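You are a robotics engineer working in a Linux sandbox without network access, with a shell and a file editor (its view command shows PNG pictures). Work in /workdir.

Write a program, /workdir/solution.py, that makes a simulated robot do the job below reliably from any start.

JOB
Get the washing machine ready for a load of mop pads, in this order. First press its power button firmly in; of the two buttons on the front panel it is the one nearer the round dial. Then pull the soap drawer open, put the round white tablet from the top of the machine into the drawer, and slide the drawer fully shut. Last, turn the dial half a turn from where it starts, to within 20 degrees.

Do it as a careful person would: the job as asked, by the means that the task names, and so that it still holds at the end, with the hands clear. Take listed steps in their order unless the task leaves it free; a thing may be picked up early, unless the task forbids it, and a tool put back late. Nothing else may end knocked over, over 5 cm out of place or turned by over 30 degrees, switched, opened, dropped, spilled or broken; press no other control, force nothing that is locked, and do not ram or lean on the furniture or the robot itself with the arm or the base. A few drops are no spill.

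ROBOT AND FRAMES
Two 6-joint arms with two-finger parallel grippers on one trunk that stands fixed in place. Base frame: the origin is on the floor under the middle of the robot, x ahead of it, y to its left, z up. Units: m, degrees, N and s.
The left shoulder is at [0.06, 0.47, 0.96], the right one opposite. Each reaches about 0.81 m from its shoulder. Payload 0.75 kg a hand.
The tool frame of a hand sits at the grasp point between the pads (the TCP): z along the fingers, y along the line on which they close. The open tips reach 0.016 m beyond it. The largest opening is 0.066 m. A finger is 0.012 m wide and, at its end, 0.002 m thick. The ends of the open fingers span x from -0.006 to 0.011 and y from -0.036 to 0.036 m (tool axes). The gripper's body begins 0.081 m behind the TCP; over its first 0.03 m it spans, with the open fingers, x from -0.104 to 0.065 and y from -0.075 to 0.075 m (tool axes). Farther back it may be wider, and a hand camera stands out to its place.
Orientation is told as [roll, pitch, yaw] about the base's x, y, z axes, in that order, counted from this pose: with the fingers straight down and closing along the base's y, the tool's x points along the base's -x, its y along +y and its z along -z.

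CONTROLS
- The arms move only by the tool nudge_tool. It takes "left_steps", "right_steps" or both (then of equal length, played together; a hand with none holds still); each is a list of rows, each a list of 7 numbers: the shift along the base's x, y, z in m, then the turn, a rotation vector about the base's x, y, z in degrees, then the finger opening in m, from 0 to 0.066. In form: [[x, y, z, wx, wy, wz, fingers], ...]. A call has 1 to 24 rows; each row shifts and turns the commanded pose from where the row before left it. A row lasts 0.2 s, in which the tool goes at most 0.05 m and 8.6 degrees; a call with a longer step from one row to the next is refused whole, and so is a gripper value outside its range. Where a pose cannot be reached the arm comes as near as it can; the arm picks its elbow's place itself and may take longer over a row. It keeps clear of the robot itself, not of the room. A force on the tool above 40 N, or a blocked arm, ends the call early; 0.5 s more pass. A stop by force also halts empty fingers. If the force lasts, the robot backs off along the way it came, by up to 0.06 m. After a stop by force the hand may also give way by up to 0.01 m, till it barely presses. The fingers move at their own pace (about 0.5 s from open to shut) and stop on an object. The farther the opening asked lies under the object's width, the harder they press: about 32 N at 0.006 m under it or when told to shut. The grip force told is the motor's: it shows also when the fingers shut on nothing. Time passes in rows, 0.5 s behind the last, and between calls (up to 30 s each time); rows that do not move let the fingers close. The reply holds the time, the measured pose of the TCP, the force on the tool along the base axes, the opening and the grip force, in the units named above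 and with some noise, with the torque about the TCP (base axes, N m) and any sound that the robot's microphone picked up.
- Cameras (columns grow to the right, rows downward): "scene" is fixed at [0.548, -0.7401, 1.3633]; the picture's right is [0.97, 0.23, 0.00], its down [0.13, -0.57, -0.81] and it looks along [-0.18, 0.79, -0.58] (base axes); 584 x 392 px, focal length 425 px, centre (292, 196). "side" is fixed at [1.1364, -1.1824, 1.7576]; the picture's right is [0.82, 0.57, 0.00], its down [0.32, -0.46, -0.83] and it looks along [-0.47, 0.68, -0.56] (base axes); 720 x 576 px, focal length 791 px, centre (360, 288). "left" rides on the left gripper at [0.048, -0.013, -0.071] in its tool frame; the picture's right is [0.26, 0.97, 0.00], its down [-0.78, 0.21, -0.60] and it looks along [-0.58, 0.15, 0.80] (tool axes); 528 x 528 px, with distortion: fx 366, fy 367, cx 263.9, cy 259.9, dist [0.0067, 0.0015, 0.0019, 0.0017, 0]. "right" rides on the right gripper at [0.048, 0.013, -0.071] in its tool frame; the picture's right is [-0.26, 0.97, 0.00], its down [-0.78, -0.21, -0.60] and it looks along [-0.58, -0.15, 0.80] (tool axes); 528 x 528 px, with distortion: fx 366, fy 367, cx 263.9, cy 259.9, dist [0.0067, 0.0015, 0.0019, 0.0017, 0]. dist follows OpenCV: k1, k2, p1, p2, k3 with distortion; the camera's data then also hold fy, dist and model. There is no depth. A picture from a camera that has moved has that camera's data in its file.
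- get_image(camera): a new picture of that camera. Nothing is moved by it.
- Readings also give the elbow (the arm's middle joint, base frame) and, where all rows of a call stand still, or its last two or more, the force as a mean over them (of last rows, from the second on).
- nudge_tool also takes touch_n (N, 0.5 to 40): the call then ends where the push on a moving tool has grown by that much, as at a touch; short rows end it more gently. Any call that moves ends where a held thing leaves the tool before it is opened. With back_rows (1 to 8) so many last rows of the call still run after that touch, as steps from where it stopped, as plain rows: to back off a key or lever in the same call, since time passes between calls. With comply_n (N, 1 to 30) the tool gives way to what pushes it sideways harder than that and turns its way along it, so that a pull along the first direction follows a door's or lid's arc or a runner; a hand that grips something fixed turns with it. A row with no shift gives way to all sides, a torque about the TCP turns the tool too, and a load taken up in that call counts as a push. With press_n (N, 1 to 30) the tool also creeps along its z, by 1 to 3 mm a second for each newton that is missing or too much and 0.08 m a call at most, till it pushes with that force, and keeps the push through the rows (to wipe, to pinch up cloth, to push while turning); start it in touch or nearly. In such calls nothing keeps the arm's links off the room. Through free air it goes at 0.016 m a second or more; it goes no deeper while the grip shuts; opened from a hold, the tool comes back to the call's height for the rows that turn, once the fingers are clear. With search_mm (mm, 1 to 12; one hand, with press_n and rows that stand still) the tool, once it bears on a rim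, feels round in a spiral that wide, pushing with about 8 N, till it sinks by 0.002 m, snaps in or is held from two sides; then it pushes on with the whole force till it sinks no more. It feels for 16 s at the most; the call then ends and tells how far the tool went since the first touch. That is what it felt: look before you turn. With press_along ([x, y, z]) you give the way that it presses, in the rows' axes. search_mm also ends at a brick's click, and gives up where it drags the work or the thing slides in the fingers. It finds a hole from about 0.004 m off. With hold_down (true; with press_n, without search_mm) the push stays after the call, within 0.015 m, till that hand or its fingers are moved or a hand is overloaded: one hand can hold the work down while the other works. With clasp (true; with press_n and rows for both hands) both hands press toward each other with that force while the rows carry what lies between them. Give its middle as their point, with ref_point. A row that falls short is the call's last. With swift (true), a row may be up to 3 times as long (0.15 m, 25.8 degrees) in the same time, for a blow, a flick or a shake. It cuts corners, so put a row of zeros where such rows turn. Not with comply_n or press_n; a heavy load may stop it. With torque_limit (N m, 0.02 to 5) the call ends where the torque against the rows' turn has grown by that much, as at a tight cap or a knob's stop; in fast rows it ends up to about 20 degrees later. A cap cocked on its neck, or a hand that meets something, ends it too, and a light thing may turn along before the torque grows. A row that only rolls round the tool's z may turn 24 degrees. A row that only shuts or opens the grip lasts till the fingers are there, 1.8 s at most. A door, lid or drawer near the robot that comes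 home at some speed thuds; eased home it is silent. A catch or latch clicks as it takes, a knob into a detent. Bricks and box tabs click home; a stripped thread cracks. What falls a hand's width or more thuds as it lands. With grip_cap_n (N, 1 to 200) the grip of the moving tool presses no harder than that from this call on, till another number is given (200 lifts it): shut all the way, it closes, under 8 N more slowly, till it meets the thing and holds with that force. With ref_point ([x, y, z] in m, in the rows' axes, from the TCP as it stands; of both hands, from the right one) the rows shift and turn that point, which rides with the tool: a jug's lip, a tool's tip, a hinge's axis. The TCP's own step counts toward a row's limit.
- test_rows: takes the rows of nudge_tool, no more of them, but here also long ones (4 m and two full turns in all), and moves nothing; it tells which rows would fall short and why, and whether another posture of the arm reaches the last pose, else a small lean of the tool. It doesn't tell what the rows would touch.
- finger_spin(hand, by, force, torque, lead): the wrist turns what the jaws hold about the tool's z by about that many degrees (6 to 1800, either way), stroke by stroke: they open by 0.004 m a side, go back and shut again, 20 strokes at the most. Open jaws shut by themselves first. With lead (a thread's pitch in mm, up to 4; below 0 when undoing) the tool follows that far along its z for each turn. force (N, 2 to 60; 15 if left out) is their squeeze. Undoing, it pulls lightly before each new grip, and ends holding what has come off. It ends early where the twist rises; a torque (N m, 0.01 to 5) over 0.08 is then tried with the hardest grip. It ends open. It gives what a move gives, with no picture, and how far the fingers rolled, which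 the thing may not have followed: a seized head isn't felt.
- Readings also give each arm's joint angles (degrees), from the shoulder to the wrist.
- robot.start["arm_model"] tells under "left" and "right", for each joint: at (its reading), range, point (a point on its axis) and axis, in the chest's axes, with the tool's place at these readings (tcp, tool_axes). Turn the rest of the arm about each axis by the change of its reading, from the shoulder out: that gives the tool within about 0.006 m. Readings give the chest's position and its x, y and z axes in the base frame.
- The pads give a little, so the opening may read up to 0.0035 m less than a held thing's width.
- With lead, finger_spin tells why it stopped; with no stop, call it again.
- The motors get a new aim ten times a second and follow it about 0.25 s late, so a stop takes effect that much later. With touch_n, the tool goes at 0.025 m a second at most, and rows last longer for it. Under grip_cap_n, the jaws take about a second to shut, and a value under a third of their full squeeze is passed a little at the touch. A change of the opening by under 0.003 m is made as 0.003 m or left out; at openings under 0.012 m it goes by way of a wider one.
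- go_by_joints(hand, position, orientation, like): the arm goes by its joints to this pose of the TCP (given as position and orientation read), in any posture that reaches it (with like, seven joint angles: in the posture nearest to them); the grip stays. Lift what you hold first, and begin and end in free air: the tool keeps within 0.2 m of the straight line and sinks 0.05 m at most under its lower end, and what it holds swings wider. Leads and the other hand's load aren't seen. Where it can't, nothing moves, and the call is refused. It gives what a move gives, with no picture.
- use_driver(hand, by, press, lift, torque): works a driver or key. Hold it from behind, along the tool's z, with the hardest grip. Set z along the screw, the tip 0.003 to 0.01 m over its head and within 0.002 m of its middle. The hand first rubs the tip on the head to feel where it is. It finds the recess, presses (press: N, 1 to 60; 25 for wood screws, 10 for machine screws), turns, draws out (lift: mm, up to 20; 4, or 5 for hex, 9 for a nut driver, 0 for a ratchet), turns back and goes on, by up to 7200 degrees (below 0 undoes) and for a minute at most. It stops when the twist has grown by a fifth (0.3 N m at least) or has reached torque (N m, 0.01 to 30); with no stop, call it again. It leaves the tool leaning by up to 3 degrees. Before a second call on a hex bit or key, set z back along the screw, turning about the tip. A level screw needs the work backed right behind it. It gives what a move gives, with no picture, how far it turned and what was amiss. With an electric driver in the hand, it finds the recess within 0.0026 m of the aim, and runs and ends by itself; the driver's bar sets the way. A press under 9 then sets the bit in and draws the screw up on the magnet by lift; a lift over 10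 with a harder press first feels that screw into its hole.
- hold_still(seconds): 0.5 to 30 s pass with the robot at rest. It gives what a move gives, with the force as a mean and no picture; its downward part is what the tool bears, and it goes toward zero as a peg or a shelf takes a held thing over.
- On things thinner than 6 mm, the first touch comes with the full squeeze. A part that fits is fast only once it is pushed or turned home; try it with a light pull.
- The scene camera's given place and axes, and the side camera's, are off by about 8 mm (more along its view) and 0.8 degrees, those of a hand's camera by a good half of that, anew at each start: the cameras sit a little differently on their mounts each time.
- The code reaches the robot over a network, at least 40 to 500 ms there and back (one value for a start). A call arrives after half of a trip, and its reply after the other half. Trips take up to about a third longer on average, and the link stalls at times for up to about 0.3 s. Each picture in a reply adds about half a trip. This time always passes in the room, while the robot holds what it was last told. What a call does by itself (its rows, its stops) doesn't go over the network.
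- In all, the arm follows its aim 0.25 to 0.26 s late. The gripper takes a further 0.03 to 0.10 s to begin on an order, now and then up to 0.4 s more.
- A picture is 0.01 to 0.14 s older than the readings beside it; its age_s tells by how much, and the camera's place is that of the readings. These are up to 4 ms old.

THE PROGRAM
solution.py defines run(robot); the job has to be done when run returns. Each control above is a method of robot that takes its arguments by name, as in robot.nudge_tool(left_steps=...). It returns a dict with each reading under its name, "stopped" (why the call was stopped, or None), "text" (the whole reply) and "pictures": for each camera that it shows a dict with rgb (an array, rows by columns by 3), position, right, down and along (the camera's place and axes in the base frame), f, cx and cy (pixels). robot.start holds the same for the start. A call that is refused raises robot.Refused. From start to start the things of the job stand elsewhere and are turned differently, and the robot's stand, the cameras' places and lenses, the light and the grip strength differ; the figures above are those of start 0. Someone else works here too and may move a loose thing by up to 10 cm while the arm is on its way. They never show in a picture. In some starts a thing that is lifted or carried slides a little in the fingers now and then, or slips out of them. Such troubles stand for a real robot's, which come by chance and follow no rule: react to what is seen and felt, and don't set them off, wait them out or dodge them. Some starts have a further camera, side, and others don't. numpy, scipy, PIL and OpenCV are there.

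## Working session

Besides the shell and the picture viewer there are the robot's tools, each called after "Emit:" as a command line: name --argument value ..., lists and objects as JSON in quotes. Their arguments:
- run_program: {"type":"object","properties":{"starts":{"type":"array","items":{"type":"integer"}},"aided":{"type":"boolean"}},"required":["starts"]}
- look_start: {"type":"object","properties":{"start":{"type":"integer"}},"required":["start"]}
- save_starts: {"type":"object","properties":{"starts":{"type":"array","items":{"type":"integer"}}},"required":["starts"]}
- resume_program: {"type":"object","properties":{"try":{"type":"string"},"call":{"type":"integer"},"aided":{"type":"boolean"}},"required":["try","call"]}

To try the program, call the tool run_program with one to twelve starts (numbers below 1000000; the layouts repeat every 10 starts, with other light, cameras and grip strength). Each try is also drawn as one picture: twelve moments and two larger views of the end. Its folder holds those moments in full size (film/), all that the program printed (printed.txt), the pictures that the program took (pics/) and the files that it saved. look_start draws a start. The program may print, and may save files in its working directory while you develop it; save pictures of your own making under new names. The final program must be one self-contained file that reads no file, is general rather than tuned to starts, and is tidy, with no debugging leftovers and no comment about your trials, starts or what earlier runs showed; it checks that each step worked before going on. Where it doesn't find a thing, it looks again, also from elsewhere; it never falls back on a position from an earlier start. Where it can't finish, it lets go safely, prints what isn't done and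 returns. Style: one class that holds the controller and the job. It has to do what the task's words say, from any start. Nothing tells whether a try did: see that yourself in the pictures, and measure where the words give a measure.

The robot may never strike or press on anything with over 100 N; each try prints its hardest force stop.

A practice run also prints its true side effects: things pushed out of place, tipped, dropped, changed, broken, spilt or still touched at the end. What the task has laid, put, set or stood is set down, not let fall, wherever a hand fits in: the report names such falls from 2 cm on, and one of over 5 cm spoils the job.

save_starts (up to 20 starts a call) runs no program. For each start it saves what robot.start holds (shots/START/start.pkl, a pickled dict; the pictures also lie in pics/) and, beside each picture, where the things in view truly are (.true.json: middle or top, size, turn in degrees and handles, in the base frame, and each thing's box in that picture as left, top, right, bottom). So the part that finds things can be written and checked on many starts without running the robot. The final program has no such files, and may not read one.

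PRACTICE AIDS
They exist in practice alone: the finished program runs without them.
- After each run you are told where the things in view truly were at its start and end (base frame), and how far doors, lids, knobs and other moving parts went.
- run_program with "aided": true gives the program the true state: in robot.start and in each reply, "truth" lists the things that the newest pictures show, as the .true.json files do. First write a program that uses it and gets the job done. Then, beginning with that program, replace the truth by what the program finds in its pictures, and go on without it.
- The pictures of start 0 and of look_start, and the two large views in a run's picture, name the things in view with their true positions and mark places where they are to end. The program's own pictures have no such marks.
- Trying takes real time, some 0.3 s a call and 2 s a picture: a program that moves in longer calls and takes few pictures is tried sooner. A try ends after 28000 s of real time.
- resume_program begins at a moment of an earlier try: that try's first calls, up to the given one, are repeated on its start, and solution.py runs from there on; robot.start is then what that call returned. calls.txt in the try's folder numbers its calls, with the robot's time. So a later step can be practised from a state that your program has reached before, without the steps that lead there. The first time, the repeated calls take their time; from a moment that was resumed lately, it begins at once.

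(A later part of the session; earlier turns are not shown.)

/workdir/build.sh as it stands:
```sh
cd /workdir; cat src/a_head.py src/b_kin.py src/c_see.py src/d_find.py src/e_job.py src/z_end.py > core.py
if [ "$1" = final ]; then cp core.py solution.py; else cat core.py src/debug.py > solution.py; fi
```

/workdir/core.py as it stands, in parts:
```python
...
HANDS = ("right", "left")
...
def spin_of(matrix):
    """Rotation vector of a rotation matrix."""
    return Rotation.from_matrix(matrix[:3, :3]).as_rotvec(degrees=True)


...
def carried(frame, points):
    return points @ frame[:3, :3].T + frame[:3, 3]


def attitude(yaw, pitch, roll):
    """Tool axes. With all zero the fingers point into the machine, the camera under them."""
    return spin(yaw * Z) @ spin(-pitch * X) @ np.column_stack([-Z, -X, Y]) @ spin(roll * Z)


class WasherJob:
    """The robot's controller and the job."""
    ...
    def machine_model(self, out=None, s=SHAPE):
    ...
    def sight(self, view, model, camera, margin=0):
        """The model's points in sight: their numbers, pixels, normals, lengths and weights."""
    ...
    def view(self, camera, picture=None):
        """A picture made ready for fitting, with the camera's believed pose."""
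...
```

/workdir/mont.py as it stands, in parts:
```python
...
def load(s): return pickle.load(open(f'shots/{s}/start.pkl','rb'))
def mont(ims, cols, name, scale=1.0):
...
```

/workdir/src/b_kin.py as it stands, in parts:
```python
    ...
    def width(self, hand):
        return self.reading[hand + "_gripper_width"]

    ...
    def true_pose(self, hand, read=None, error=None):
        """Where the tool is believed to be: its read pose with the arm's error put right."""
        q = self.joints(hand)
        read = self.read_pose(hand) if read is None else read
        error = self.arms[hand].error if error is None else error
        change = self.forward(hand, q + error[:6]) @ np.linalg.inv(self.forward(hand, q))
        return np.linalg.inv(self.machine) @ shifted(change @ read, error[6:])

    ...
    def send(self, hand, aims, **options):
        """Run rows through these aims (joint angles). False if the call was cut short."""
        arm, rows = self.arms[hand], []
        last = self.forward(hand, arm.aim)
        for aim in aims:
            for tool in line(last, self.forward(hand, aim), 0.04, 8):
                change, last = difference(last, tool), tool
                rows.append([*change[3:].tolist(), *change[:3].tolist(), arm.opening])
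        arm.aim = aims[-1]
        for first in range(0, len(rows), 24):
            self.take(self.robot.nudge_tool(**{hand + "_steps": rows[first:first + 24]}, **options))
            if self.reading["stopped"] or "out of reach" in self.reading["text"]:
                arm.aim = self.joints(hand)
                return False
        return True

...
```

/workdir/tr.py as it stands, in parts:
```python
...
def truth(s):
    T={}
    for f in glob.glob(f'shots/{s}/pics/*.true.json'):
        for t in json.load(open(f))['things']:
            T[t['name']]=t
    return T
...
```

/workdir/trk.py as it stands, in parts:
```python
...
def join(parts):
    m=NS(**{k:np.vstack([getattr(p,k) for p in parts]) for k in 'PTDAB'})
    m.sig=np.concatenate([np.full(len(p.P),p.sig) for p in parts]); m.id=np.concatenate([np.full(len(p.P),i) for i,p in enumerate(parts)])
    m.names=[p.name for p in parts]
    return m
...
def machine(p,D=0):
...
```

```bash
cd /workdir && cat src/d_find.py
```

```text
    def look(self, hand):
        """A registered picture from a hand, which steps back to look again if need be."""
        arm = self.arms[hand]
        for retreat in (0.03, 0.04, 0):
            view = self.view(hand)
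            if self.register(view):
                return view
            arm.doubt = arm.doubt + np.diag((ARM_ERROR / 2) ** 2)
            if self.register(view):
                return view
            self.glide(hand, shifted(backed(self.true_pose(hand), retreat), retreat / 2 * Z))
        raise RuntimeError(f"the {hand} camera does not recognise the machine")

    def look_at(self, hands, point, what, distances=(0.22, 0.3), pitches=(60, 75, 90)):
        """Take one of the hands to where its camera has a point in clear view, and look."""
        options = []
        for hand, yaw, pitch, distance in product(hands, range(-120, 121, 20), pitches, distances):
            turn = attitude(yaw, pitch, 0)
            place = point - turn @ [0.048 - 0.42 * distance, 0, distance - 0.071]
            if place[2] > LID + 0.06 or place[1] < -self.drawer - 0.08:
                options.append(Bag(hand=hand, path=[pose(turn, place)], cost=abs(yaw) / 300 + distance))
        plan = self.choose(options, f"a view of {what}", fingers=True)
        self.go_to(plan)
        return self.look(plan.hand)

    def all_views(self):
        return [self.view(camera) for camera in self.robot.start["pictures"]]

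    # ---- Finding things ----

    @staticmethod
    def stand(x, y, yaw):
        return pose(spin(yaw * Z), (x, y, 0))

    def rough_stands(self, views):
        """The likeliest few places (x, y, yaw) of the machine in the base frame."""
        model = self.machine_model()
        for name in ("places", "along", "dark", "face", "flank", "slack", "part"):
            setattr(model, name, getattr(model, name)[::4])
        model.along, model.solids = model.along * 4, model.solids[:1]

        def best_near(middle, steps, tolerance):
            stands = middle + steps
            back = Rotation.from_euler("z", -stands[:, 2:], degrees=True).as_matrix()
            worth = np.zeros(len(stands))
            for view in views:
                probes = self.probes(view, model, np.linalg.inv(self.stand(*middle)) @ view.given, 30, 90)
                if probes:
                    places = (back @ (view.given[:3, 3] - stands * [1, 1, 0])[..., None])[..., 0]
                    loose = tolerance * (2.5 if view.camera in HANDS else 1)
                    worth += probes.total * (self.agreement(view, probes, back @ view.given[:3, :3], places, loose) - 0.3)
            return worth.max(), stands[worth.argmax()]

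        cell = np.array(list(product((-2, -1, 0, 1, 2), (-2, -1, 0, 1, 2), (-1, 0, 1)))) * [0.02, 0.02, 4]
        found = [best_near(np.array(middle), cell, 16) for middle in
                 product(np.arange(0.4, 0.85, 0.1), np.arange(-0.4, 0.45, 0.1), range(-174, 0, 12))]
        found = sorted(found, key=lambda item: -item[0])[:30]
        found = [best_near(best_near(middle, cell / 2, 11)[1], cell / 4, 8) for _, middle in found]
        stands = []
        for _, middle in sorted(found, key=lambda item: -item[0]):
            if all((np.abs(middle - other) > [0.04, 0.04, 6]).any() for other in stands):
                stands.append(middle)
        return stands[:3]

    def fit_stand(self, views, stand):
        """Improve a place of the machine from all views; returns how well it fits, and the place."""
        model = self.machine_model()
        for _ in range(2):
            firmness, pull, matched, total = np.diag([1, 1, 1e-3]), np.zeros(3), 0, 1e-9
            for view in views:
                self.machine = self.stand(*stand)
                view.pose = self.camera_pose(view)
                doubt = self.camera_doubt(view)[0]
                fit = self.fit(view, model, doubt)
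                if fit is None:
                    continue
                matched += fit.share * fit.seen.weight.sum()
                total += fit.seen.weight.sum()
                if fit.share > 0.45:
                    effect = np.column_stack([
                        difference(view.pose, np.linalg.inv(self.stand(*(stand + step))) @ self.machine @ view.pose) / 1e-4
                        for step in 1e-4 * np.eye(3)])
                    gain = effect.T @ np.linalg.inv(doubt)
                    firmness += gain @ (doubt - fit.doubt) @ gain.T
                    pull += gain @ fit.change
            stand = stand + np.linalg.solve(firmness, pull)
        return Bag(stand=stand, share=matched / total, worth=matched - 0.4 * total)

    def find_machine(self):
        """Place the machine from all cameras, and note the tray and the tablet on it."""
        pictures = self.robot.start["pictures"]
        for hand in HANDS:
            self.find_mount(hand, pictures[hand])
        views = [self.view(camera, picture) for camera, picture in pictures.items()]
        for swing in (20, -20, None):
            best = max((self.fit_stand(views, stand) for stand in self.rough_stands(views)), key=lambda fit: fit.worth)
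            self.machine = self.stand(*best.stand)
            if best.share > 0.65 and best.worth > 10:
                self.survey_lid(views)
                return
            if swing is None:
                raise RuntimeError("the machine was not found")
            for hand in HANDS:
                self.go_by_joints(hand, PARKED + [25 + swing, 0, 0, 0, -10, 25])
            views = self.all_views()

    def from_above(self, view, image, low, high):
        """An image redrawn on the level rectangle between two corners, and where it is in view."""
        x, y = np.meshgrid(np.arange(low[0], high[0], GRID), np.arange(low[1], high[1], GRID))
        local = carried(np.linalg.inv(view.pose), np.dstack([x, y, np.full(x.shape, low[2])]))
        at = np.clip(self.pixels(view, local), -1e4, 1e4).astype(np.float32)
        seen = cv2.remap(view.free.astype(np.uint8), at, None, cv2.INTER_NEAREST) * (local[..., 2] > 0.02)
        return cv2.remap(image, at, None, cv2.INTER_LINEAR), cv2.erode(seen, np.ones((5, 5), np.uint8)) > 0

    def spot_tablet(self, views, low, high):
        """The middle of the tablet, lying between two corners, from its bright round top; or None."""
        low, high = np.add(low, [-0.03, -0.03, TABLET_HEIGHT]), np.add(high, 0.03)
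        x, y = np.meshgrid(*[GRID * np.arange(-16, 17)] * 2)
        rim = np.exp(-((np.hypot(x, y) - TABLET_TOP) / GRID) ** 2)
        inward = [-part * rim / rim.sum() / TABLET_TOP for part in (x, y)]
        votes = surest = 0
        for view in views:
            if view.pose[2, 3] < low[2] + 0.03:
                continue
            light, seen = self.from_above(view, view.light, low, high)
            light = cv2.GaussianBlur(light, (0, 0), 0.8)
            slope = [cv2.Sobel(light, cv2.CV_32F, *order) / 8 for order in ((1, 0), (0, 1))]
            scale = seen / (np.hypot(*slope) + 0.004)
            roundness = sum(cv2.filter2D(part * scale, -1, kernel) for part, kernel in zip(slope, inward))
            roundness = 0.9 * cv2.dilate(roundness, np.ones((3, 3), np.uint8)) + 0.1 * roundness
            votes = votes + roundness - 0.2 * cv2.filter2D(seen.astype(np.float32), -1, rim / rim.sum())
            surest = np.maximum(surest, roundness)
        if not np.ndim(votes):
            return None
        votes = np.where(surest > 0.55, votes, -1)[20:-20, 20:-20]
        row, column = np.unravel_index(votes.argmax(), votes.shape)
        self.last_votes = votes.max(), surest[20:-20, 20:-20][row, column]
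        return low + [GRID * (column + 20), GRID * (row + 20), -TABLET_HEIGHT / 2] if votes.max() > 0.2 else None

    def measure_tablet(self, view, middle, axis, slack, lying):
        """The tablet's middle, fitted to a close picture: by its top if lying, else by its outline."""
        faces = [axis] if lying else [axis, -axis]
        model = self.model([self.ring(middle + face * TABLET_HEIGHT / 2, face, TABLET_TOP if lying else TABLET_RADIUS,
                                      True, 0.0003, 90, outline=not lying) for face in faces])
        view.faint = 0.002
        self.find_edges(view, view.light if lying else view.white)
        fit = view.tablet_fit = self.fit(view, model, np.diag(np.r_[np.full(3, 0.01), slack] ** 2))
        view.tablet_model = model
        return middle - fit.change[3:] if fit and fit.share > 0.5 and fit.length > 60 else None

    def survey_lid(self, views):
        """Note where the teal tray and the tablet are on the lid."""
        for view in views:
            view.pose = self.camera_pose(view)
        views = [view for view in views if self.register(view)]
        low, high = np.array([-HALF_WIDTH, 0, LID]), np.array([HALF_WIDTH, DEPTH, LID])
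        corners = []
        for view in views:
            rgb, seen = self.from_above(view, view.rgb.astype(np.float32), low + 0.02 * Z, high)
            teal = seen & (rgb[..., 1:].min(2) > 1.3 * rgb[..., 0] + 6)
            rows, columns = np.nonzero(cv2.morphologyEx(teal.astype(np.uint8), cv2.MORPH_OPEN, np.ones((7, 7))))
            corners += list(low[:2] + GRID * np.c_[columns, rows])
        if corners:
            self.tray = np.percentile(corners, [0.5, 99.5], axis=0) + [[-0.004], [0.004]]
        self.tablet = self.spot_tablet(views, low, high)

    def measure_drawer(self, view):
        """How far the drawer is out in a registered picture, or None if it is not seen."""
        worths = {}
        for out in np.arange(0, 0.205, 0.002):
            model = self.model(self.drawer_edges(out, across=True), self.solids(out))
            probes = self.probes(view, model, view.pose, 0)
            if probes:
                worths[out] = probes.total * (self.agreement(view, probes, view.pose[None, :3, :3], view.pose[None, :3, 3], 5)[0] - 0.3)
        self.last_drawer = worths
        out = max(worths, key=worths.get, default=None)
        return out if out is not None and worths[out] > 0.8 else None

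    def display_is_lit(self, view):
        places = np.array([(x, 0, z) for x in np.arange(0.14, 0.27, 0.001) for z in np.arange(0.786, 0.806, 0.001)])
        rgb = self.colours(view, places)[1]
        self.last_lit = len(rgb), np.percentile(rgb[:, 0], [50, 90, 97]) if len(rgb) else None
        return len(rgb) > 200 and np.percentile(rgb[:, 0], 97) > np.median(rgb[:, 0]) + 110

    def pointer_angle(self, view):
        """Where the dial's red mark points, clockwise from the top; None if it is not seen."""
        angles, radii = (grid.ravel() for grid in np.meshgrid(np.radians(np.arange(360)), np.arange(0.011, 0.022, 0.001)))
        seen, rgb = self.colours(view, DIAL + np.c_[radii * np.sin(angles), 0 * radii - 0.001, radii * np.cos(angles)])
        red = rgb[:, 0] > 2.0 * rgb[:, 1] + 8
        mean = np.exp(1j * angles[seen][red]).sum()
        self.last_pointer = red.sum(), abs(mean)
        return np.degrees(np.angle(mean)) if abs(mean) > max(25, 0.85 * red.sum()) else None

    def colours(self, view, places):
        """Which of the places are in view, and their colours."""
        at = self.pixels(view, carried(np.linalg.inv(view.pose), places)).round().astype(int)
        seen = ((at >= 0) & (at < view.free.shape[::-1])).all(1)
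        seen[seen] = view.free[at[seen, 1], at[seen, 0]]
        return seen, view.rgb[at[seen, 1], at[seen, 0]].astype(float)
```

```bash
cd /workdir && cat src/e_job.py; cat src/z_end.py
```

```text
    # ---- The power button ----

    def plan_power(self):
        options = []
        for hand, yaw, pitch in product(HANDS, range(-40, 41, 10), (12, 20, 28, 36)):
            turn = attitude(yaw, pitch, 0)
            touch = pose(turn, BUTTON - turn @ (TIP - 0.001 * X))
            path = [shifted(backed(touch, 0.11), 0.02 * Z), backed(touch, 0.05), touch, shifted(touch, 0.008 * Y)]
            options.append(Bag(hand=hand, path=path, cost=np.hypot(yaw, pitch) / 70))
        return self.choose(options, "the power button")

    def press_power(self):
        for _ in range(3):
            plan = self.plan_power()
            self.close_in(plan)
            self.grip(plan.hand, 0)
            self.press(plan.hand, plan.path[2], 16, 0.014)
            self.glide(plan.hand, shifted(plan.path[2], -0.02 * Y), plan.path[1])
            self.grip(plan.hand, OPEN)
            self.glide(plan.hand, plan.path[0])
            if self.display_is_lit(self.look(plan.hand)):
                return
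        raise RuntimeError("the display does not light up")

    # ---- The drawer ----

    @staticmethod
    def tips_toward(turn, direction, opening):
        """How far the fingertips' corners reach from the TCP in a direction."""
        corners = TIP + np.array(list(product((-0.005, 0.005), (-opening / 2 - 0.002, opening / 2 + 0.002), [0])))
        return (corners @ turn.T @ direction).max()

    def plan_pull(self):
        options = []
        for hand, yaw, pitch, roll, x, out in product(HANDS, range(-42, 43, 7), (0, 8, 16), (-90, 90),
                                                      (-0.152, -0.185, -0.218), (0.19, 0.18, 0.17)):
            turn = attitude(yaw, pitch, roll)
            place = np.array([x, 0, HANDLE_Z]) - turn @ (0.003, 0, 0.006)
            place[1] = -self.drawer - 0.004 - self.tips_toward(turn, Y, 0.048)
            hold = pose(turn, place)
            pulled = shifted(hold, (self.drawer - out) * Y)
            path = [shifted(backed(hold, 0.09), 0.03 * Z), backed(hold, 0.045), hold, pulled, backed(pulled, 0.028)]
            if self.drawer > 0.06:
                path[0] = shifted(backed(hold, 0.045), 0.05 * Z)
            options.append(Bag(hand=hand, path=path, out=out, cost=np.hypot(yaw, 1.5 * pitch) / 90 + 20 * (0.19 - out)))
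        return self.choose(options, "the drawer's handle")

    def pull_drawer(self):
        """Pinch the handle and pull, each stretch starting from where the runner has taken the hand."""
        plan = self.plan_pull()
        hand = plan.hand
        self.close_in(plan)
        self.grip(hand, 0.048)
        self.settle(hand, shifted(plan.path[2], -0.008 * Y))
        self.glide(hand, plan.path[2], step=0.004)
        if abs(self.grip(hand, 0) - HANDLE_HEIGHT) < 0.009:
            shut_at = self.true_pose(hand)[1, 3] + self.drawer
            for _ in range(10):
                stretch = shifted(self.true_pose(hand), -min(plan.out - self.drawer, 0.035) * Y)
                moved = self.glide(hand, stretch, step=0.008, free=False)
                if self.width(hand) < HANDLE_HEIGHT / 2:
                    break
                self.drawer = max(0, shut_at - self.true_pose(hand)[1, 3])
                if not moved or self.drawer > plan.out - 0.004:
                    break
        self.grip(hand, 0.048)
        self.glide(hand, backed(self.true_pose(hand), 0.028), step=0.008)

    def check_drawer(self, hands):
        """Look down at the drawer and note how far it is out."""
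        for pitches in ((75, 90), (60,)):
            view = self.look_at(hands, np.array([-0.19, -self.drawer / 2 - 0.01, 0.8]), "the drawer", pitches=pitches)
            out = self.measure_drawer(view)
            if out is not None:
                self.drawer = out
                return view
        raise RuntimeError("the drawer is not seen")

    def open_drawer(self):
        for _ in range(3):
            self.pull_drawer()
            self.check_drawer(HANDS)
            if self.drawer > 0.16:
                return
        raise RuntimeError("the drawer does not come out far enough")

    def plan_push(self):
        out, self.drawer = self.drawer, 0.0
        options = []
        for hand, yaw, pitch, x in product(HANDS, range(-40, 41, 10), (15, 25, 35, 45), (-0.12, -0.185, -0.25)):
            turn = attitude(yaw, pitch, 0)
            place = np.array([x, 0, 0.797]) - turn @ TIP
            place[1] = -self.tips_toward(turn, Y, 0)
            home = pose(turn, place)
            ready = shifted(home, -(out + 0.02) * Y)
            path = [shifted(ready, 0.05 * Z - 0.02 * Y), ready, home, shifted(home, 0.008 * Y)]
            options.append(Bag(hand=hand, path=path, cost=np.hypot(yaw, pitch) / 100 + abs(x + 0.185)))
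        plan = self.best_of(options)
        self.drawer = out
        if plan is None:
            raise RuntimeError("no arm can reach the drawer's front")
        return plan

    def shut_drawer(self):
        for _ in range(3):
            plan = self.plan_push()
            hand, home = plan.hand, plan.path[2]
            self.go_to(plan)
            self.look(hand)
            self.grip(hand, 0)
            self.settle(hand, plan.path[1], 0.004)
            self.glide(hand, shifted(home, -0.015 * Y), step=0.007, free=False)
            self.press(hand, home, 14, 0.016)
            self.drawer = max(0, home[1, 3] - self.true_pose(hand)[1, 3])
            self.glide(hand, shifted(self.true_pose(hand), -0.05 * Y))
            self.check_drawer([hand])
            if self.drawer < 0.005:
                self.drawer = 0.0
                return
        raise RuntimeError("the drawer does not shut")

    # ---- The tablet ----

    def find_tablet(self):
        """Find the tablet on the lid, looking from other places if it is not in view."""
        self.survey_lid(self.all_views())
        for hand, x in (("right", 0.15), ("left", -0.15), ("right", -0.1), ("left", 0.1)):
            if self.tablet is not None:
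                return
            try:
                view = self.look_at([hand], np.array([x, 0.2, LID]), "the lid", (0.25, 0.35, 0.45), (60, 75))
            except RuntimeError:
                continue
            self.survey_lid([view] + [self.view(camera) for camera in self.robot.start["pictures"] if camera != hand])
        if self.tablet is None:
            raise RuntimeError("the tablet is not on the lid")

    def hold_on(self, turn, middle):
        """The tool pose with these axes that has the lying tablet between the pads."""
        hold = pose(turn, middle - turn @ TIP)
        gap = hold[2, 3] - self.tips_toward(turn, -Z, 0) - (middle[2] - TABLET_HEIGHT / 2)
        return backed(hold, (gap - 0.0035) / turn[2, 2])

    def plan_pick(self, hand):
        options = []
        for yaw, pitch in product(range(-180, 180, 15), (90, 80, 70, 62, 55, 49, 43, 37, 30, 22)):
            hold = self.hold_on(attitude(yaw, pitch, 0), self.tablet)
            cost = (90 - pitch) / 100
            if self.tray is not None:
                fingers = carried(hold, np.array([(0, y, z) for y in (-0.04, 0.04) for z in (0.016, -0.02)]))[:, :2]
                gap = np.maximum(self.tray[0] - fingers, fingers - self.tray[1]).max(1).min()
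                cost += 40 * max(0, 0.015 - abs(gap))
            path = [shifted(backed(hold, 0.05), 0.035 * Z), backed(hold, 0.04), hold, shifted(hold, 0.035 * Z)]
            options.append(Bag(hand=hand, path=path, cost=cost))
        return self.best_of(options, bends=(1,)) or self.best_of(options, bends=(-1,))

    def plan_place(self, hand, held):
        """Where the hand sets the tablet down; held is the tablet's pose in the tool's frame."""
        options = []
        for side, twist, lean, nod in product((-90, 90), (0, -8, 8), range(-32, 33, 8), (0, 5)):
            turn = spin(nod * X) @ spin(twist * Z) @ attitude(side, 90 - lean, 0)
            tilt = acos(min(1, abs((turn @ held[:3, 2])[2])))
            height = TABLET_RADIUS * sin(tilt) + TABLET_HEIGHT / 2 * cos(tilt) + 0.003
            middle = np.array([TUB_X + 0.015 * turn[0, 2], -self.drawer / 2, TUB_FLOOR + height])
            down = pose(turn, middle - turn @ held[:3, 3])
            mouth = backed(down, 0.035)
            path = [shifted(mouth, 0.08 * Z), shifted(mouth, 0.035 * Z), mouth, down]
            cost = tilt / 2 + (lean / 45) ** 2 + abs(twist) / 80 + nod / 50
            options.append(Bag(hand=hand, path=path, cost=cost))
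        return self.best_of(options)

    def held_pose(self, tool, middle):
        return np.linalg.inv(tool) @ pose(place=middle)

    def plan_tablet(self):
        """The pick for a hand that can also reach the drawer or, failing that, for any hand."""
        plans = []
        for plan in filter(None, map(self.plan_pick, HANDS)):
            place = self.plan_place(plan.hand, self.held_pose(plan.path[2], self.tablet))
            plans.append((min(plan.worth, place.worth) if place else plan.worth - 1.5, plan))
        if not plans:
            raise RuntimeError("no arm can reach the tablet")
        return max(plans, key=lambda item: item[0])[1]

    def sight_tablet(self, hand):
        """Measure the lying tablet from a hand close by. False if it is no longer where it was."""
        view = self.view(hand)
        self.register(view)
        rough = self.spot_tablet([view], (-HALF_WIDTH, 0, LID), (HALF_WIDTH, DEPTH, LID))
        middle = None if rough is None else self.measure_tablet(view, rough, Z, (0.004, 0.004, 0.002), True)
        stayed = middle is not None and np.linalg.norm(middle - self.tablet) < 0.02
        self.tablet = middle
        return stayed

    def pick_tablet(self):
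        """Lift the tablet off the lid; returns the hand that holds it, or None."""
        if self.tablet is None:
            self.find_tablet()
        plan = self.plan_tablet()
        hand, turn, arm = plan.hand, plan.path[2][:3, :3], self.arms[plan.hand]
        self.go_to(plan)
        for distance in (0.04, 0):
            if not self.sight_tablet(hand):
                break
            self.settle(hand, backed(self.hold_on(turn, self.tablet), distance + 0.01))
        else:
            hold = self.hold_on(turn, self.tablet)
            self.glide(hand, hold, step=0.004)
            arm.holds = abs(self.grip(hand, 0) - 2 * TABLET_RADIUS) < 0.006
            arm.held = self.held_pose(self.true_pose(hand), self.tablet)
            arm.held[1, 3], self.tablet = 0, None
            if arm.holds:
                self.glide(hand, shifted(hold, 0.035 * Z), step=0.008)
                return hand
            self.grip(hand, OPEN)
        self.glide(hand, plan.path[0])
        return None

    def plan_handover(self, giver):
        """Poses in the air for both hands, the taker's fingers across the giver's."""
        taker, held = self.other(giver), self.arms[giver].held
        side, from_base = 1 if giver == "right" else -1, np.linalg.inv(self.machine)
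        best = None
        for x, y, yaw, pitch, roll in product((0.4, 0.47), (-0.06, 0.06), (10, 25, 40), (-20, 0, 20), range(0, 360, 45)):
            give = from_base @ pose(attitude(-side * yaw + 90 - 90 * side, pitch, roll), (x, y, LID + 0.19))
            give_ease, give_q = max((self.ease(giver, [give, backed(give, 0.06)], bend) for bend in (1, -1)), key=lambda item: item[0])
            if give_ease < 0.8:
                continue
            tablet = give @ held
            axis, across = tablet[:3, 2] * -np.sign(held[2, 2]), give[:3, 1]
            for way, bend in product((1, -1), (1, -1)):
                turn = np.column_stack([way * across, way * np.cross(axis, across), axis])
                take = pose(turn, tablet[:3, 3] - turn @ (0.003, 0, 0.009))
                ease, q = self.ease(taker, [backed(take, 0.1), take], bend)
                worth = min(ease, give_ease) - abs(give_q[0, 4]) / 1000 - (abs(q[0, 4]) / 1000 if ease > 0 else 0)
                if ease > 0.3 and (best is None or worth > best.worth):
                    best = Bag(give=give, give_q=give_q[0], turn=turn, take_q=q[0], worth=worth)
        if best is None:
            raise RuntimeError("the hands cannot meet")
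        return best

    def hand_over(self, giver):
        """Pass the tablet to the other hand; returns the hand that has it afterwards."""
        taker, plan = self.other(giver), self.plan_handover(giver)
        self.grip(taker, OPEN)
        self.travel(giver, plan.give_q)
        if self.has_lost_tablet(giver):
            return giver
        self.travel(taker, plan.take_q)
        tablet = self.true_pose(giver) @ self.arms[giver].held
        middle = tablet[:3, 3]
        for _ in range(3):
            for distance, slack in ((0.05, 0.01), (0.025, 0.003)):
                seen = self.measure_tablet(self.view(taker), middle, tablet[:3, 2], np.full(3, slack), False)
                if seen is None or self.has_lost_tablet(giver):
                    break
                middle = seen
                take = pose(plan.turn, middle - plan.turn @ (0.003, 0, 0.009))
                self.settle(taker, backed(take, distance))
            else:
                self.glide(taker, take, step=0.005)
                if abs(self.grip(taker, 0) - 2 * TABLET_RADIUS) < 0.006:
                    self.arms[giver].holds, self.arms[taker].holds = False, True
                    self.arms[taker].held = pose(place=(0.003, 0, 0.009))
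                    self.grip(giver, OPEN)
                    self.glide(giver, backed(self.true_pose(giver), 0.06))
                    return taker
                self.grip(taker, OPEN)
            self.glide(taker, backed(self.true_pose(taker), 0.03))
            if self.has_lost_tablet(giver):
                return giver
        raise RuntimeError("the tablet cannot be passed to the other hand")

    def carry(self, plan):
        """Carry the tablet to the start of a path, low over the lid as far as the arm can."""
        hand, here, options = plan.hand, self.true_pose(plan.hand), []
        if here[1, 3] > 0:
            for yaw, pitch, x in product(range(-180, 180, 15), (80, 65, 55, 45), (TUB_X, -0.16)):
                via = pose(attitude(yaw, pitch, 0), (x, 0.03, max(here[2, 3], LID + 0.05)))
                turning = sum(np.linalg.norm(difference(via, end)[:3]) for end in (here, plan.path[0]))
                path = [here] + line(here, via, 0.1, 30) + line(via, plan.path[0], 0.06, 30)
                options.append(Bag(hand=hand, path=path, cost=turning / 400 + x - TUB_X))
        low = self.best_of(options, bends=(plan.bend,)) if np.sign(self.joints(hand)[4]) == plan.bend else None
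        self.park(self.other(hand))
        if not (low and self.glide(hand, *low.path[1:])) and not self.has_lost_tablet(hand):
            self.travel(hand, plan.q[0])

    def set_down(self, plan):
        """Lower the tablet into the drawer and let go of it there."""
        hand = plan.hand
        self.carry(plan)
        for goal in plan.path[1:3]:
            if self.has_lost_tablet(hand):
                return
            self.register(self.view(hand))
            self.settle(hand, goal, 0.003)
        self.glide(hand, plan.path[3], step=0.004)
        self.arms[hand].holds = False
        self.grip(hand, 2 * TABLET_RADIUS + 0.009)
        self.glide(hand, *plan.path[2::-1], step=0.01)

    def tablet_is_in_drawer(self, hand):
        low = np.array([TUB_X - 0.025, 0.04 - self.drawer, TUB_FLOOR])
        high = np.array([TUB_X + 0.025, 0.17 - self.drawer, TUB_FLOOR])
        for pitches in ((90, 100), (75, 110)):
            view = self.look_at([hand], (low + high) / 2, "the drawer", (0.2, 0.26), pitches)
            if self.spot_tablet([view], low, high) is not None:
                return True
        return False

    def load_tablet(self):
        self.tablet = None
        for _ in range(6):
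            hand = self.pick_tablet()
            if hand is None:
                continue
            plan = self.plan_place(hand, self.arms[hand].held)
            if plan is None and not self.has_lost_tablet(hand):
                hand = self.hand_over(hand)
                plan = self.plan_place(hand, self.arms[hand].held)
            if not self.has_lost_tablet(hand):
                if plan is None:
                    raise RuntimeError("no arm can reach into the drawer")
                self.set_down(plan)
            self.arms[hand].holds = False
            if self.tablet_is_in_drawer(hand):
                return
        raise RuntimeError("the tablet does not get into the drawer")

    # ---- The dial ----

    @staticmethod
    def round_dial(start, angle):
        return pose(place=DIAL) @ pose(spin(angle * Y)) @ pose(place=-DIAL) @ start

    def plan_stroke(self, angle):
        """A grip on the dial, along its axis or leaning off it, for all of the angle or an even part."""
        options = []
        for hand, lean, roll, parts in product(HANDS, (0, -10, 10, -18, 18, -25, 25, -31, 31, -37, 37),
                                               range(0, 360, 15), (1, 2, 3, 4, 6)):
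            turn = attitude(0, lean, 0)
            place = DIAL - turn @ (0.003 * abs(lean) / 37, 0, 0.008)
            place[1] = -0.0045 - self.tips_toward(turn, Y, OPEN)
            hold, stroke = self.round_dial(pose(turn, place), roll), angle / parts
            turning = [self.round_dial(hold, part) for part in np.linspace(0, stroke, int(abs(stroke) / 30) + 2)]
            path = [backed(hold, 0.09), backed(hold, 0.04), *turning, backed(turning[-1], 0.04)]
            if parts == 1 or abs(stroke) > 25:
                options.append(Bag(hand=hand, path=path, stroke=stroke, cost=abs(lean) / 60 + parts / 25))
        return self.choose(options, "the dial")

    def read_dial(self, hand):
        """The dial's angle, seen from where the hand is or else from farther back."""
        for _ in range(3):
            angle = self.pointer_angle(self.look(hand))
            if angle is not None:
                return angle
            self.glide(hand, backed(self.true_pose(hand), 0.025))
        raise RuntimeError("the dial's mark is not seen")

    def turn_dial(self):
        start, turned, wanted = None, 0, 180
        for _ in range(10):
            plan = self.plan_stroke(wanted - turned)
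            hand = plan.hand
            self.close_in(plan)
            if start is None:
                start = self.read_dial(hand)
                if (start + 20) % 360 - 20 + wanted > DIAL_RANGE + 10:
                    wanted = -wanted
                    continue
            self.settle(hand, backed(plan.path[2], 0.008))
            self.glide(hand, plan.path[2], step=0.004)
            if abs(self.grip(hand, 0) - DIAL_WIDTH) < 0.006:
                hold = self.true_pose(hand)
                angles = np.linspace(0, plan.stroke, int(abs(plan.stroke) / 5) + 2)[1:]
                self.glide(hand, *(self.round_dial(hold, angle) for angle in angles), free=False)
            self.grip(hand, OPEN)
            self.glide(hand, backed(self.true_pose(hand), 0.04))
            expected = turned + plan.stroke / 2
            turned = expected + (self.read_dial(hand) - start - expected + 180) % 360 - 180
            if abs(wanted - turned) < 9:
                return
        raise RuntimeError(f"the dial has turned by {abs(turned):.0f} degrees")

    # ---- The job ----

    def hands_clear(self):
        """Let go, back off and park both arms."""
        for hand in HANDS:
            self.park(hand)

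    def run(self):
        steps = [("find the machine", self.find_machine), ("press the power button", self.press_power),
                 ("open the soap drawer", self.open_drawer), ("put the tablet into the drawer", self.load_tablet),
                 ("shut the drawer", self.shut_drawer), ("turn the dial half a turn", self.turn_dial)]
        while steps:
            try:
                steps[0][1]()
            except (RuntimeError, self.robot.Refused) as trouble:
                print(f"Stopped because {trouble}. Not done: {', '.join(name for name, _ in steps)}.")
                break
            print(f"Done: {steps.pop(0)[0]}.")
        self.hands_clear()


def run(robot):
    WasherJob(robot).run()
```

```bash
cd /workdir && cat rp.py fake.py mont.py rm.py tr.py t_plan.py; cat src/tour.py; ls runs; ls runs/008*
```

```text
import pickle,glob,cv2,numpy as np
from fake import *
from mont import mont
def draw(S,j,v,m=None,fit=None,cam=None):
    im=v.rgb.copy(); im[~v.free]=im[~v.free]*0.7+np.array([0,0,70])
    m=m or j.machine_model(); fit=fit or getattr(v,'fit',None); seen=j.sight(v,m,v.pose if cam is None else cam)
    good=set(fit.seen.which[fit.good]) if fit else set()
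    for a,b in zip(seen.which,seen.at): cv2.circle(im,tuple(int(round(q)) for q in b),1,(0,200,0) if a in good else (255,0,0),-1)
    return im
def tour(S,run,s):
    j=job(S,s)
    for h in S.HANDS: j.find_mount(h,j.robot.start['pictures'][h]); j.register(j.view(h,j.robot.start['pictures'][h]))
    for h,p,rd in pickle.load(open(f'runs/{run}_start{s}/log.pkl','rb')):
        j.take(rd); v=j.view(h,p); v.doubt=j.camera_doubt(v)[0]; v.prior=v.pose; v.ok=j.register(v); yield j,v
if __name__=='__main__':
    import solution as S
    ims=[draw(S,j,v) for k,(j,v) in enumerate(tour(S,'008',7)) if k%2==0]
    mont([ims[i] for i in (0,1,2,3,4,5,6,7,8,10,12,13)],4,'pics/m.png',0.9); print(len(ims))
import pickle,numpy as np
from types import SimpleNamespace as Bag
from tr import truth
np.set_printoptions(precision=3,suppress=True,linewidth=200)
def job(S,s,true=True):
    d=pickle.load(open(f'shots/{s}/start.pkl','rb')); j=S.WasherJob(Bag(start=d))
    if true:
        t=truth(s)['washing machine program dial']; n=np.round(np.array(t['axis'])); n/=np.linalg.norm(n)
        j.machine=S.pose(np.column_stack([np.cross(n,S.Z),n,S.Z]),[t['pivot'][0],t['pivot'][1],0])
    return j
import pickle, numpy as np, cv2, sys
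def load(s): return pickle.load(open(f'shots/{s}/start.pkl','rb'))
def mont(ims, cols, name, scale=1.0):
    h=max(i.shape[0] for i in ims); w=max(i.shape[1] for i in ims)
    rows=(len(ims)+cols-1)//cols
    M=np.zeros((rows*h,cols*w,3),np.uint8)
    for k,i in enumerate(ims):
        if i.ndim==2: i=np.dstack([i]*3)
        M[(k//cols)*h:(k//cols)*h+i.shape[0],(k%cols)*w:(k%cols)*w+i.shape[1]]=i
    if scale!=1: M=cv2.resize(M,None,fx=scale,fy=scale,interpolation=cv2.INTER_AREA if scale<1 else cv2.INTER_CUBIC)
    cv2.imwrite(name,M[...,::-1])
if __name__=='__main__':
    for cam in ['scene','left','right','side']:
        ims=[]
        for s in range(10):
            d=load(s)
            if cam in d['pictures']:
                i=np.array(d['pictures'][cam]['rgb']).copy()
                cv2.putText(i,str(s),(10,30),0,1,(255,255,0),2)
                ims.append(i)
        mont(ims,3 if cam in('scene','side') else 4,f'pics/m_{cam}.png')
import sys,glob,cv2,numpy as np
from mont import mont
run=sys.argv[1]; cam=sys.argv[2]; a=int(sys.argv[3]) if len(sys.argv)>3 else 0; b=int(sys.argv[4]) if len(sys.argv)>4 else 100
cols=int(sys.argv[5]) if len(sys.argv)>5 else 3
run=glob.glob(f'runs/{run}*')[0]
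fs=sorted(glob.glob(f'{run}/pics/*_{cam}.png'))[a:b]
ims=[]
for f in fs:
    i=cv2.imread(f)[...,::-1].copy(); cv2.putText(i,f.split('/')[-1][:-4],(5,20),0,0.6,(255,255,0),1); ims.append(i)
mont(ims,cols,'pics/m.png',float(sys.argv[6]) if len(sys.argv)>6 else 1.0)
import json,glob,pickle,numpy as np
def truth(s):
    T={}
    for f in glob.glob(f'shots/{s}/pics/*.true.json'):
        for t in json.load(open(f))['things']:
            T[t['name']]=t
    return T
if __name__=='__main__':
  for s in range(20):
    T=truth(s); d=pickle.load(open(f'shots/{s}/start.pkl','rb'))
    print('---',s, list(d['pictures']), d['pictures']['scene']['position'], d['pictures']['scene']['along'], d['pictures']['scene']['f'],d['pictures']['scene']['rgb'].shape, d['left_position'], d['right_position'], d['chest position'])
    if s<12:
      for n in sorted(T):
        t=T[n]; print('   ',n,{k:v for k,v in t.items() if k not in('name','box','moves','tilt')})
import core as S, time, sys, numpy as np
from fake import *
def ang(T):
    z=T[:3,2]; yaw=np.degrees(np.arctan2(-z[0],z[1])); pitch=np.degrees(-np.arcsin(z[2])); 
    return 'yaw%4.0f pitch%3.0f roll%4.0f p%s'%(yaw,pitch,S.spin_of(S.attitude(yaw,pitch,0).T@T[:3,:3])[2],T[:3,3].round(3))
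def show(n,p,k,t):
    print('  ',n,'NONE' if p is None else '%s b%d ease %.2f worth %.2f %s q%s %s %.1fs'%(p.hand,p.bend,p.ease,p.worth,ang(p.path[k]),p.q[k].round(0),{a:b for a,b in vars(p).items() if a in('out','stroke')},time.time()-t))
def tr(n,f,k):
    t=time.time()
    try: p=f()
    except RuntimeError as e: p=None
    show(n,p,k,t); return p
if __name__=='__main__':
  for s in map(int,sys.argv[1:]):
    j=job(S,s); T=truth(s); print(s)
    j.tablet=S.carried(np.linalg.inv(j.machine),np.array(T['laundry tablet']['centre']))
    if s in(0,2,8):
        tr('power',j.plan_power,2); p=tr('pull',j.plan_pull,2); tr('dial',lambda:j.plan_stroke(180),2); j.drawer=p.out; tr('push',j.plan_push,2)
    else: j.drawer=0.18
    p=tr('pick',j.plan_tablet,2); held=j.held_pose(p.path[2],j.tablet)
    q=tr('place',lambda:j.plan_place(p.hand,held),3)
    if q is None:
        j.arms[p.hand].held=held; t=time.time(); h=j.plan_handover(p.hand); print(h.worth,h.give_q,h.take_q,ang(h.give),time.time()-t)
        tr('place',lambda:j.plan_place(j.other(p.hand),S.pose(place=(0.003,0,0.009))),3)
    def run(self):
        import pickle
        T={t['name']:t for t in self.robot.start['truth']}
        d=T['washing machine program dial']; n=np.round(np.array(d['axis'])); n/=np.linalg.norm(n)
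        self.machine=pose(np.column_stack([np.cross(n,Z),n,Z]),[d['pivot'][0],d['pivot'][1],0])
        L=[]
        def shot(h):
            p=self.robot.get_image(camera=h)['pictures'][h]
            L.append((h,p,{k:v for k,v in self.reading.items() if k not in('pictures','truth')}))
            v=self.view(h,p); ok=self.register(v); f=v.fit
            print(h,ok,f and round(f.share,2),self.arms[h].error[:6].round(1),(self.arms[h].error[6:]*1000).round(0))
        try:
            for h in HANDS:
                self.find_mount(h,self.robot.start['pictures'][h]); self.register(self.view(h,self.robot.start['pictures'][h]))
            for h in HANDS: self.park(h)
            for h in HANDS:
                if h=='right': P=[((0.1,-0.2,0.9),(0,30,0)),((0.1,-0.12,0.8),(0,20,0)),((0.0,-0.12,0.8),(10,10,80)),((0,-0.12,0.8),(10,10,-80)),((-0.1,-0.14,0.8),(25,15,80)),((-0.1,-0.14,0.8),(25,15,-80)),((-0.15,-0.14,0.9),(10,70,0)),((-0.15,-0.14,0.88),(0,80,90)),((-0.15,-0.14,0.88),(0,80,-90)),((0.1,-0.08,0.95),(-20,65,0)),((0.1,-0.2,0.9),(0,30,0))]
                else: P=[((-0.22,-0.1,0.92),(-80,65,0)),((-0.22,-0.08,0.88),(-70,70,0)),((-0.22,-0.14,0.9),(-60,60,70)),((-0.22,-0.14,0.9),(-70,60,-70)),((-0.25,-0.14,0.88),(-70,30,0)),((-0.25,0.0,0.96),(-80,55,0)),((-0.22,-0.1,0.92),(-80,65,0))]
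                for p,a in P:
                    g=pose(attitude(*a),p)
                    try:
                        o=self.choose([Bag(hand=h,path=[g],cost=0)],'x'); self.travel(h,o.q[0]); shot(h)
                        for dd in ([0.02,0,0],[-0.0,0,0.02]):
                            g2=shifted(g,dd); self.glide(h,g2); print('   err',(difference(g2,self.true_pose(h))[3:]*1000).round(1),end=' ')
                            self.glide(h,g); print((difference(g,self.true_pose(h))[3:]*1000).round(1))
                        shot(h)
                    except (RuntimeError,self.robot.Refused) as e: print(p,a,e)
                self.park(h)
        finally:
            pickle.dump(L,open('log.pkl','wb'))


def run(robot):
    WasherJob(robot).run()
002_start0
003_start0
004_start0
005_start0
006_start0
007_start1
007_start16
007_start4
008_start1
008_start3
008_start7
runs/008_start1:
calls.txt
film
film.png
log.pkl
pics
printed.txt
solution.py

runs/008_start3:
calls.txt
film
film.png
log.pkl
pics
printed.txt
solution.py

runs/008_start7:
calls.txt
film
film.png
log.pkl
pics
printed.txt
solution.py
```

```bash
cd /workdir && ls runs/008_start7/pics | head -5; head -12 runs/008_start7/calls.txt | cut -c1-250; cat runs/008_start7/pics/$(ls runs/008_start7/pics | head -1) | head -50; python3 -c "
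import pickle
d=pickle.load(open('shots/0/start.pkl','rb'))
print(d.keys())
from tr import truth
for k,v in truth(0).items(): print(k,v)
"; df -h . | tail -1
```

```text
000_left.json
000_left.png
000_right.json
000_right.png
000_scene.json
1 3.0 s go_by_joints
2 4.5 s go_by_joints
3 6.0 s go_by_joints
4 7.3 s go_by_joints
5 8.7 s go_by_joints
6 10.1 s go_by_joints
7 11.5 s go_by_joints
8 11.6 s get_image
9 13.3 s nudge_tool
10 14.6 s nudge_tool
11 15.8 s nudge_tool
12 17.1 s nudge_tool
{"position": [0.3053, 0.0104, 1.0935], "right": [-0.2536, 0.9673, 0.0105], "down": [0.7786, 0.1975, 0.5957], "along": [0.5741, 0.1593, -0.8032], "f": 366.0, "cx": 263.9, "cy": 259.9, "fy": 367.0, "dist": [0.0067, 0.0015, 0.0019, 0.0017, 0], "model": "radial", "age_s": 0.02}dict_keys(['stopped', 'text', 'clock', 'left_position', 'left_orientation', 'left_contact_force', 'left_wrist_torque', 'left_gripper_width', 'left_grip_force', 'left_joint angles', 'left_elbow', 'right_position', 'right_orientation', 'right_contact_force', 'right_wrist_torque', 'right_gripper_width', 'right_grip_force', 'right_joint angles', 'right_elbow', 'chest position', 'chest axes', 'pictures', 'arm_model'])
washing machine power button {'name': 'washing machine power button', 'centre': [0.681, -0.238, 0.76], 'handles': [[0.68, -0.239, 0.76]], 'moves': 'slides', 'axis': [0.71, 0.71, 0.0], 'now': -0.0, 'shut_open': [0.0, 0.002]}
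washing machine soap drawer {'name': 'washing machine soap drawer', 'centre': [0.503, 0.058, 0.77], 'handles': [[0.426, -0.013, 0.751]], 'moves': 'slides', 'axis': [-0.71, -0.71, 0.0], 'now': 0.0, 'shut_open': [0.0, 0.2], 'box': [110, 90, 285, 226]}
laundry tablet {'name': 'laundry tablet', 'centre': [0.506, 0.107, 0.86], 'size': [0.04, 0.04, 0.02], 'yaw': 102.0, 'tilt': 0, 'foot_top_z': [0.85, 0.87], 'box': [246, 278, 295, 327]}
washing machine program dial {'name': 'washing machine program dial', 'centre': [0.566, -0.134, 0.776], 'handles': [[0.565, -0.135, 0.776]], 'moves': 'turns', 'axis': [0.71, 0.71, 0.0], 'pivot': [0.573, -0.127, 0.776], 'now': -0.0, 'shut_open': [0.0, 315.0]}
tablet tray {'name': 'tablet tray', 'centre': [0.668, 0.039, 0.862], 'size': [0.13, 0.15, 0.025], 'yaw': -135.0, 'tilt': 0, 'foot_top_z': [0.85, 0.875], 'box': [70, 338, 258, 458]}
/dev/vda        252G  1.8G   80G   3% /
```

```bash
cd /workdir && cat > src/debug.py <<'EOF'


# ---------------- development hooks ----------------
import copy, pickle, time, traceback
np.set_printoptions(precision=3, suppress=True, linewidth=220)
_LOG, _SNAP, _DEPTH, _TRUTH = [], [], [0], {}


def _log(*a):
    _LOG.append("  " * _DEPTH[0] + " ".join(str(x) for x in a))


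def _ang(T):
    z = T[:3, 2]; yaw = np.degrees(np.arctan2(-z[0], z[1])); pitch = np.degrees(-np.arcsin(np.clip(z[2], -1, 1)))
    return "[%s y%.0f p%.0f r%.0f]" % ((T[:3, 3] * 1000).round(1), yaw, pitch, spin_of(attitude(yaw, pitch, 0).T @ T[:3, :3])[2])


def _short(x):
    if isinstance(x, np.ndarray) and x.shape == (4, 4): return _ang(x)
    if isinstance(x, np.ndarray): return str(x) if x.size < 10 else "arr"
    if isinstance(x, Bag) and hasattr(x, "rgb"): return "view%s" % getattr(x, "n", "")
    if isinstance(x, Bag) and hasattr(x, "path"):
        k = min(2, len(x.path) - 1)
        return "plan(%s b%d ease%.2f worth%.2f %s q%s)" % (x.hand, x.bend, x.ease, x.worth, _ang(x.path[k]), x.q[k].round(0))
    if isinstance(x, Bag): return "bag"
    if isinstance(x, (list, tuple)) and len(x) > 4: return "list%d" % len(x)
    if isinstance(x, (list, tuple)): return "(" + ",".join(_short(y) for y in x) + ")"
    if isinstance(x, dict): return "dict"
    if isinstance(x, float): return "%.4f" % x
    return str(x)


def _wrap(name, nested=True, after=None):
    f = getattr(WasherJob, name, None)
    if f is None: return
    def g(self, *a, **k):
        head = name + "(" + ", ".join(_short(x) for x in (a if len(a) < 5 else a[:1] + a[-1:])) + ")"
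        if nested: _log(head, "t=%.0f" % self.reading["clock"]); _DEPTH[0] += 1
        try: r = f(self, *a, **k)
        finally:
            if nested: _DEPTH[0] -= 1
        extra = after(self, r, *a) if after else ""
        if not nested: _log(head, "->", _short(r), extra)
        elif r is not None or extra: _log("=", _short(r), extra)
        return r
    setattr(WasherJob, name, g)


def _state(self, r, hand, *a):
    F = self.machine[:3, :3].T @ self.reading[hand + "_contact_force"]
    return "at %s F%s w%.4f %s %s #%d" % (_ang(self.true_pose(hand)), F.round(1), self.width(hand), self.reading["stopped"] or "", self.reading.get("heard") or "", _CALLS[0])


def _reg(self, r, view):
    f = view.fit; s = "none" if f is None else "share %.2f len %.0f ch %s %s" % (f.share, f.length, f.change[:3].round(1), (f.change[3:] * 1000).round(1))
    if view.camera in HANDS: s += " err %s %s" % (self.arms[view.camera].error[:6].round(1), (self.arms[view.camera].error[6:] * 1000).round(0))
    im = view.rgb.copy(); im[~view.free] = im[~view.free] * 0.7 + np.array([0, 0, 70])
    seen = self.sight(view, self.machine_model(), view.pose); good = set(f.seen.which[f.good]) if f else set()
    for a, b in zip(seen.which, seen.at): cv2.circle(im, tuple(int(round(q)) for q in b), 1, (0, 200, 0) if a in good else (255, 0, 0), -1)
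    cv2.putText(im, "%s %s" % (view.n, r), (5, 20), 0, 0.6, (255, 255, 0), 2)
    cv2.imwrite("ov_%03d.jpg" % view.n, im[..., ::-1])
    return s


def _tab(self, r, view, *a):
    f = getattr(view, "tablet_fit", None)
    if f is None: return "nofit"
    im = view.rgb.copy()
    for b, ok in zip(f.seen.at, f.good): cv2.circle(im, tuple(int(round(q)) for q in b), 1, (0, 200, 0) if ok else (255, 0, 0), -1)
    cv2.putText(im, "%s tablet" % view.n, (5, 20), 0, 0.6, (255, 255, 0), 2)
    cv2.imwrite("ov_%03dt.jpg" % view.n, im[..., ::-1])
    return "share %.2f len %.0f ch %s" % (f.share, f.length, (f.change[3:] * 1000).round(1))


_view = WasherJob.view
def _view2(self, camera, picture=None):
    picture = picture or self.robot.get_image(camera=camera)["pictures"][camera]
    v = _view(self, camera, picture); v.n = len(_SNAP)
    pic = dict(picture); pic["rgb"] = cv2.imencode(".png", np.ascontiguousarray(picture["rgb"], np.uint8))[1].tobytes()
    _SNAP.append(dict(camera=camera, picture=pic, reading={k: x for k, x in self.reading.items() if k not in ("pictures", "truth", "arm_model")},
                      state=copy.deepcopy({k: x for k, x in vars(self).items() if k not in ("robot", "reading", "random")}), truth=copy.deepcopy(_TRUTH)))
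    if "laundry tablet" in _TRUTH and _TRUTH.get("fresh"):
        B = np.linalg.inv(self.machine); t = _TRUTH["laundry tablet"]
        _log("   truth", v.n, "tablet", (carried(B, np.array(t["centre"])) * 1000).round(0), t["tilt"],
             [_TRUTH.get("washing machine " + n, {}).get("now") for n in ("power button", "soap drawer", "program dial")])
    return v
WasherJob.view = _view2

for _n in ("glide", "grip", "go_by_joints"): _wrap(_n, False, _state)
_wrap("register", False, _reg)
_wrap("measure_tablet", False, _tab)
_wrap("spot_tablet", False, lambda s, r, *a: getattr(s, "last_votes", ""))
_wrap("measure_drawer", False, lambda s, r, *a: [(round(float(o), 3), round(float(w), 2)) for o, w in sorted(getattr(s, "last_drawer", {}).items(), key=lambda i: -i[1])[:6]])
_wrap("display_is_lit", False, lambda s, r, *a: getattr(s, "last_lit", ""))
_wrap("pointer_angle", False, lambda s, r, *a: getattr(s, "last_pointer", ""))
for _n in ("find_mount", "plan_power", "plan_pull", "plan_push", "plan_tablet", "plan_stroke"): _wrap(_n, False)
for _n in ("find_machine", "survey_lid", "press_power", "open_drawer", "pull_drawer", "check_drawer", "shut_drawer", "find_tablet", "sight_tablet", "pick_tablet",
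           "hand_over", "carry", "set_down", "tablet_is_in_drawer", "load_tablet", "turn_dial", "hands_clear", "press", "close_in", "go_to", "look_at", "let_go"): _wrap(_n)
_CALLS = [0]


class _Spy:
    def __init__(self, robot):
        self._r, self.start, self.Refused = robot, robot.start, robot.Refused
        self._truth(robot.start)

    def _truth(self, reply):
        _TRUTH["fresh"] = False
        for t in reply.get("truth") or []:
            _TRUTH[t["name"]] = t
            if t["name"] == "laundry tablet": _TRUTH["fresh"] = True

    def __getattr__(self, name):
        f = getattr(self._r, name)
        def g(**k):
            _CALLS[0] += 1
            try: r = f(**k)
            except self._r.Refused as e:
                _log("REFUSED", name, str(e)[:300]); raise
            self._truth(r)
            if r.get("heard") and "click" not in str(r["heard"]): _log("HEARD", r["heard"]); print("heard", r["heard"], "#%d" % _CALLS[0])
            if r.get("stopped"): _log("STOPPED", r["stopped"]); print("stopped", str(r["stopped"])[:100], "#%d" % _CALLS[0])
            if "out of reach" in r["text"]: _log("REACH", r["text"][:300])
            return r
        return g


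def run(robot):
    t = time.process_time()
    job = WasherJob(_Spy(robot))
    try:
        job.run()
    except Exception:
        print(traceback.format_exc()[-900:])
    finally:
        print("calls", _CALLS[0], "views", len(_SNAP), "clock %.0f cpu %.0f" % (job.reading["clock"], time.process_time() - t))
        open("log.txt", "w").write("\n".join(_LOG) + "\n")
        pickle.dump(_SNAP, open("snap.pkl", "wb"))
EOF
sh build.sh; python3 -c "import solution"
cat > ovm.py <<'EOF'
import sys,glob,cv2
from mont import mont
# ovm.py RUN_START a b [cols] [scale]
run=glob.glob(f'runs/{sys.argv[1]}')[0]; a,b=int(sys.argv[2]),int(sys.argv[3])
fs=[f for f in sorted(glob.glob(run+'/ov_*.jpg')) if a<=int(f.split('ov_')[-1][:3])<=b]
ims=[cv2.imread(f)[...,::-1] for f in fs]
ims=[cv2.resize(i,None,fx=528/i.shape[1],fy=528/i.shape[1]) for i in ims]
mont(ims,int(sys.argv[4]) if len(sys.argv)>4 else 3,'pics/m.png',float(sys.argv[5]) if len(sys.argv)>5 else 1.0)
EOF
```

```text
(no output)
```

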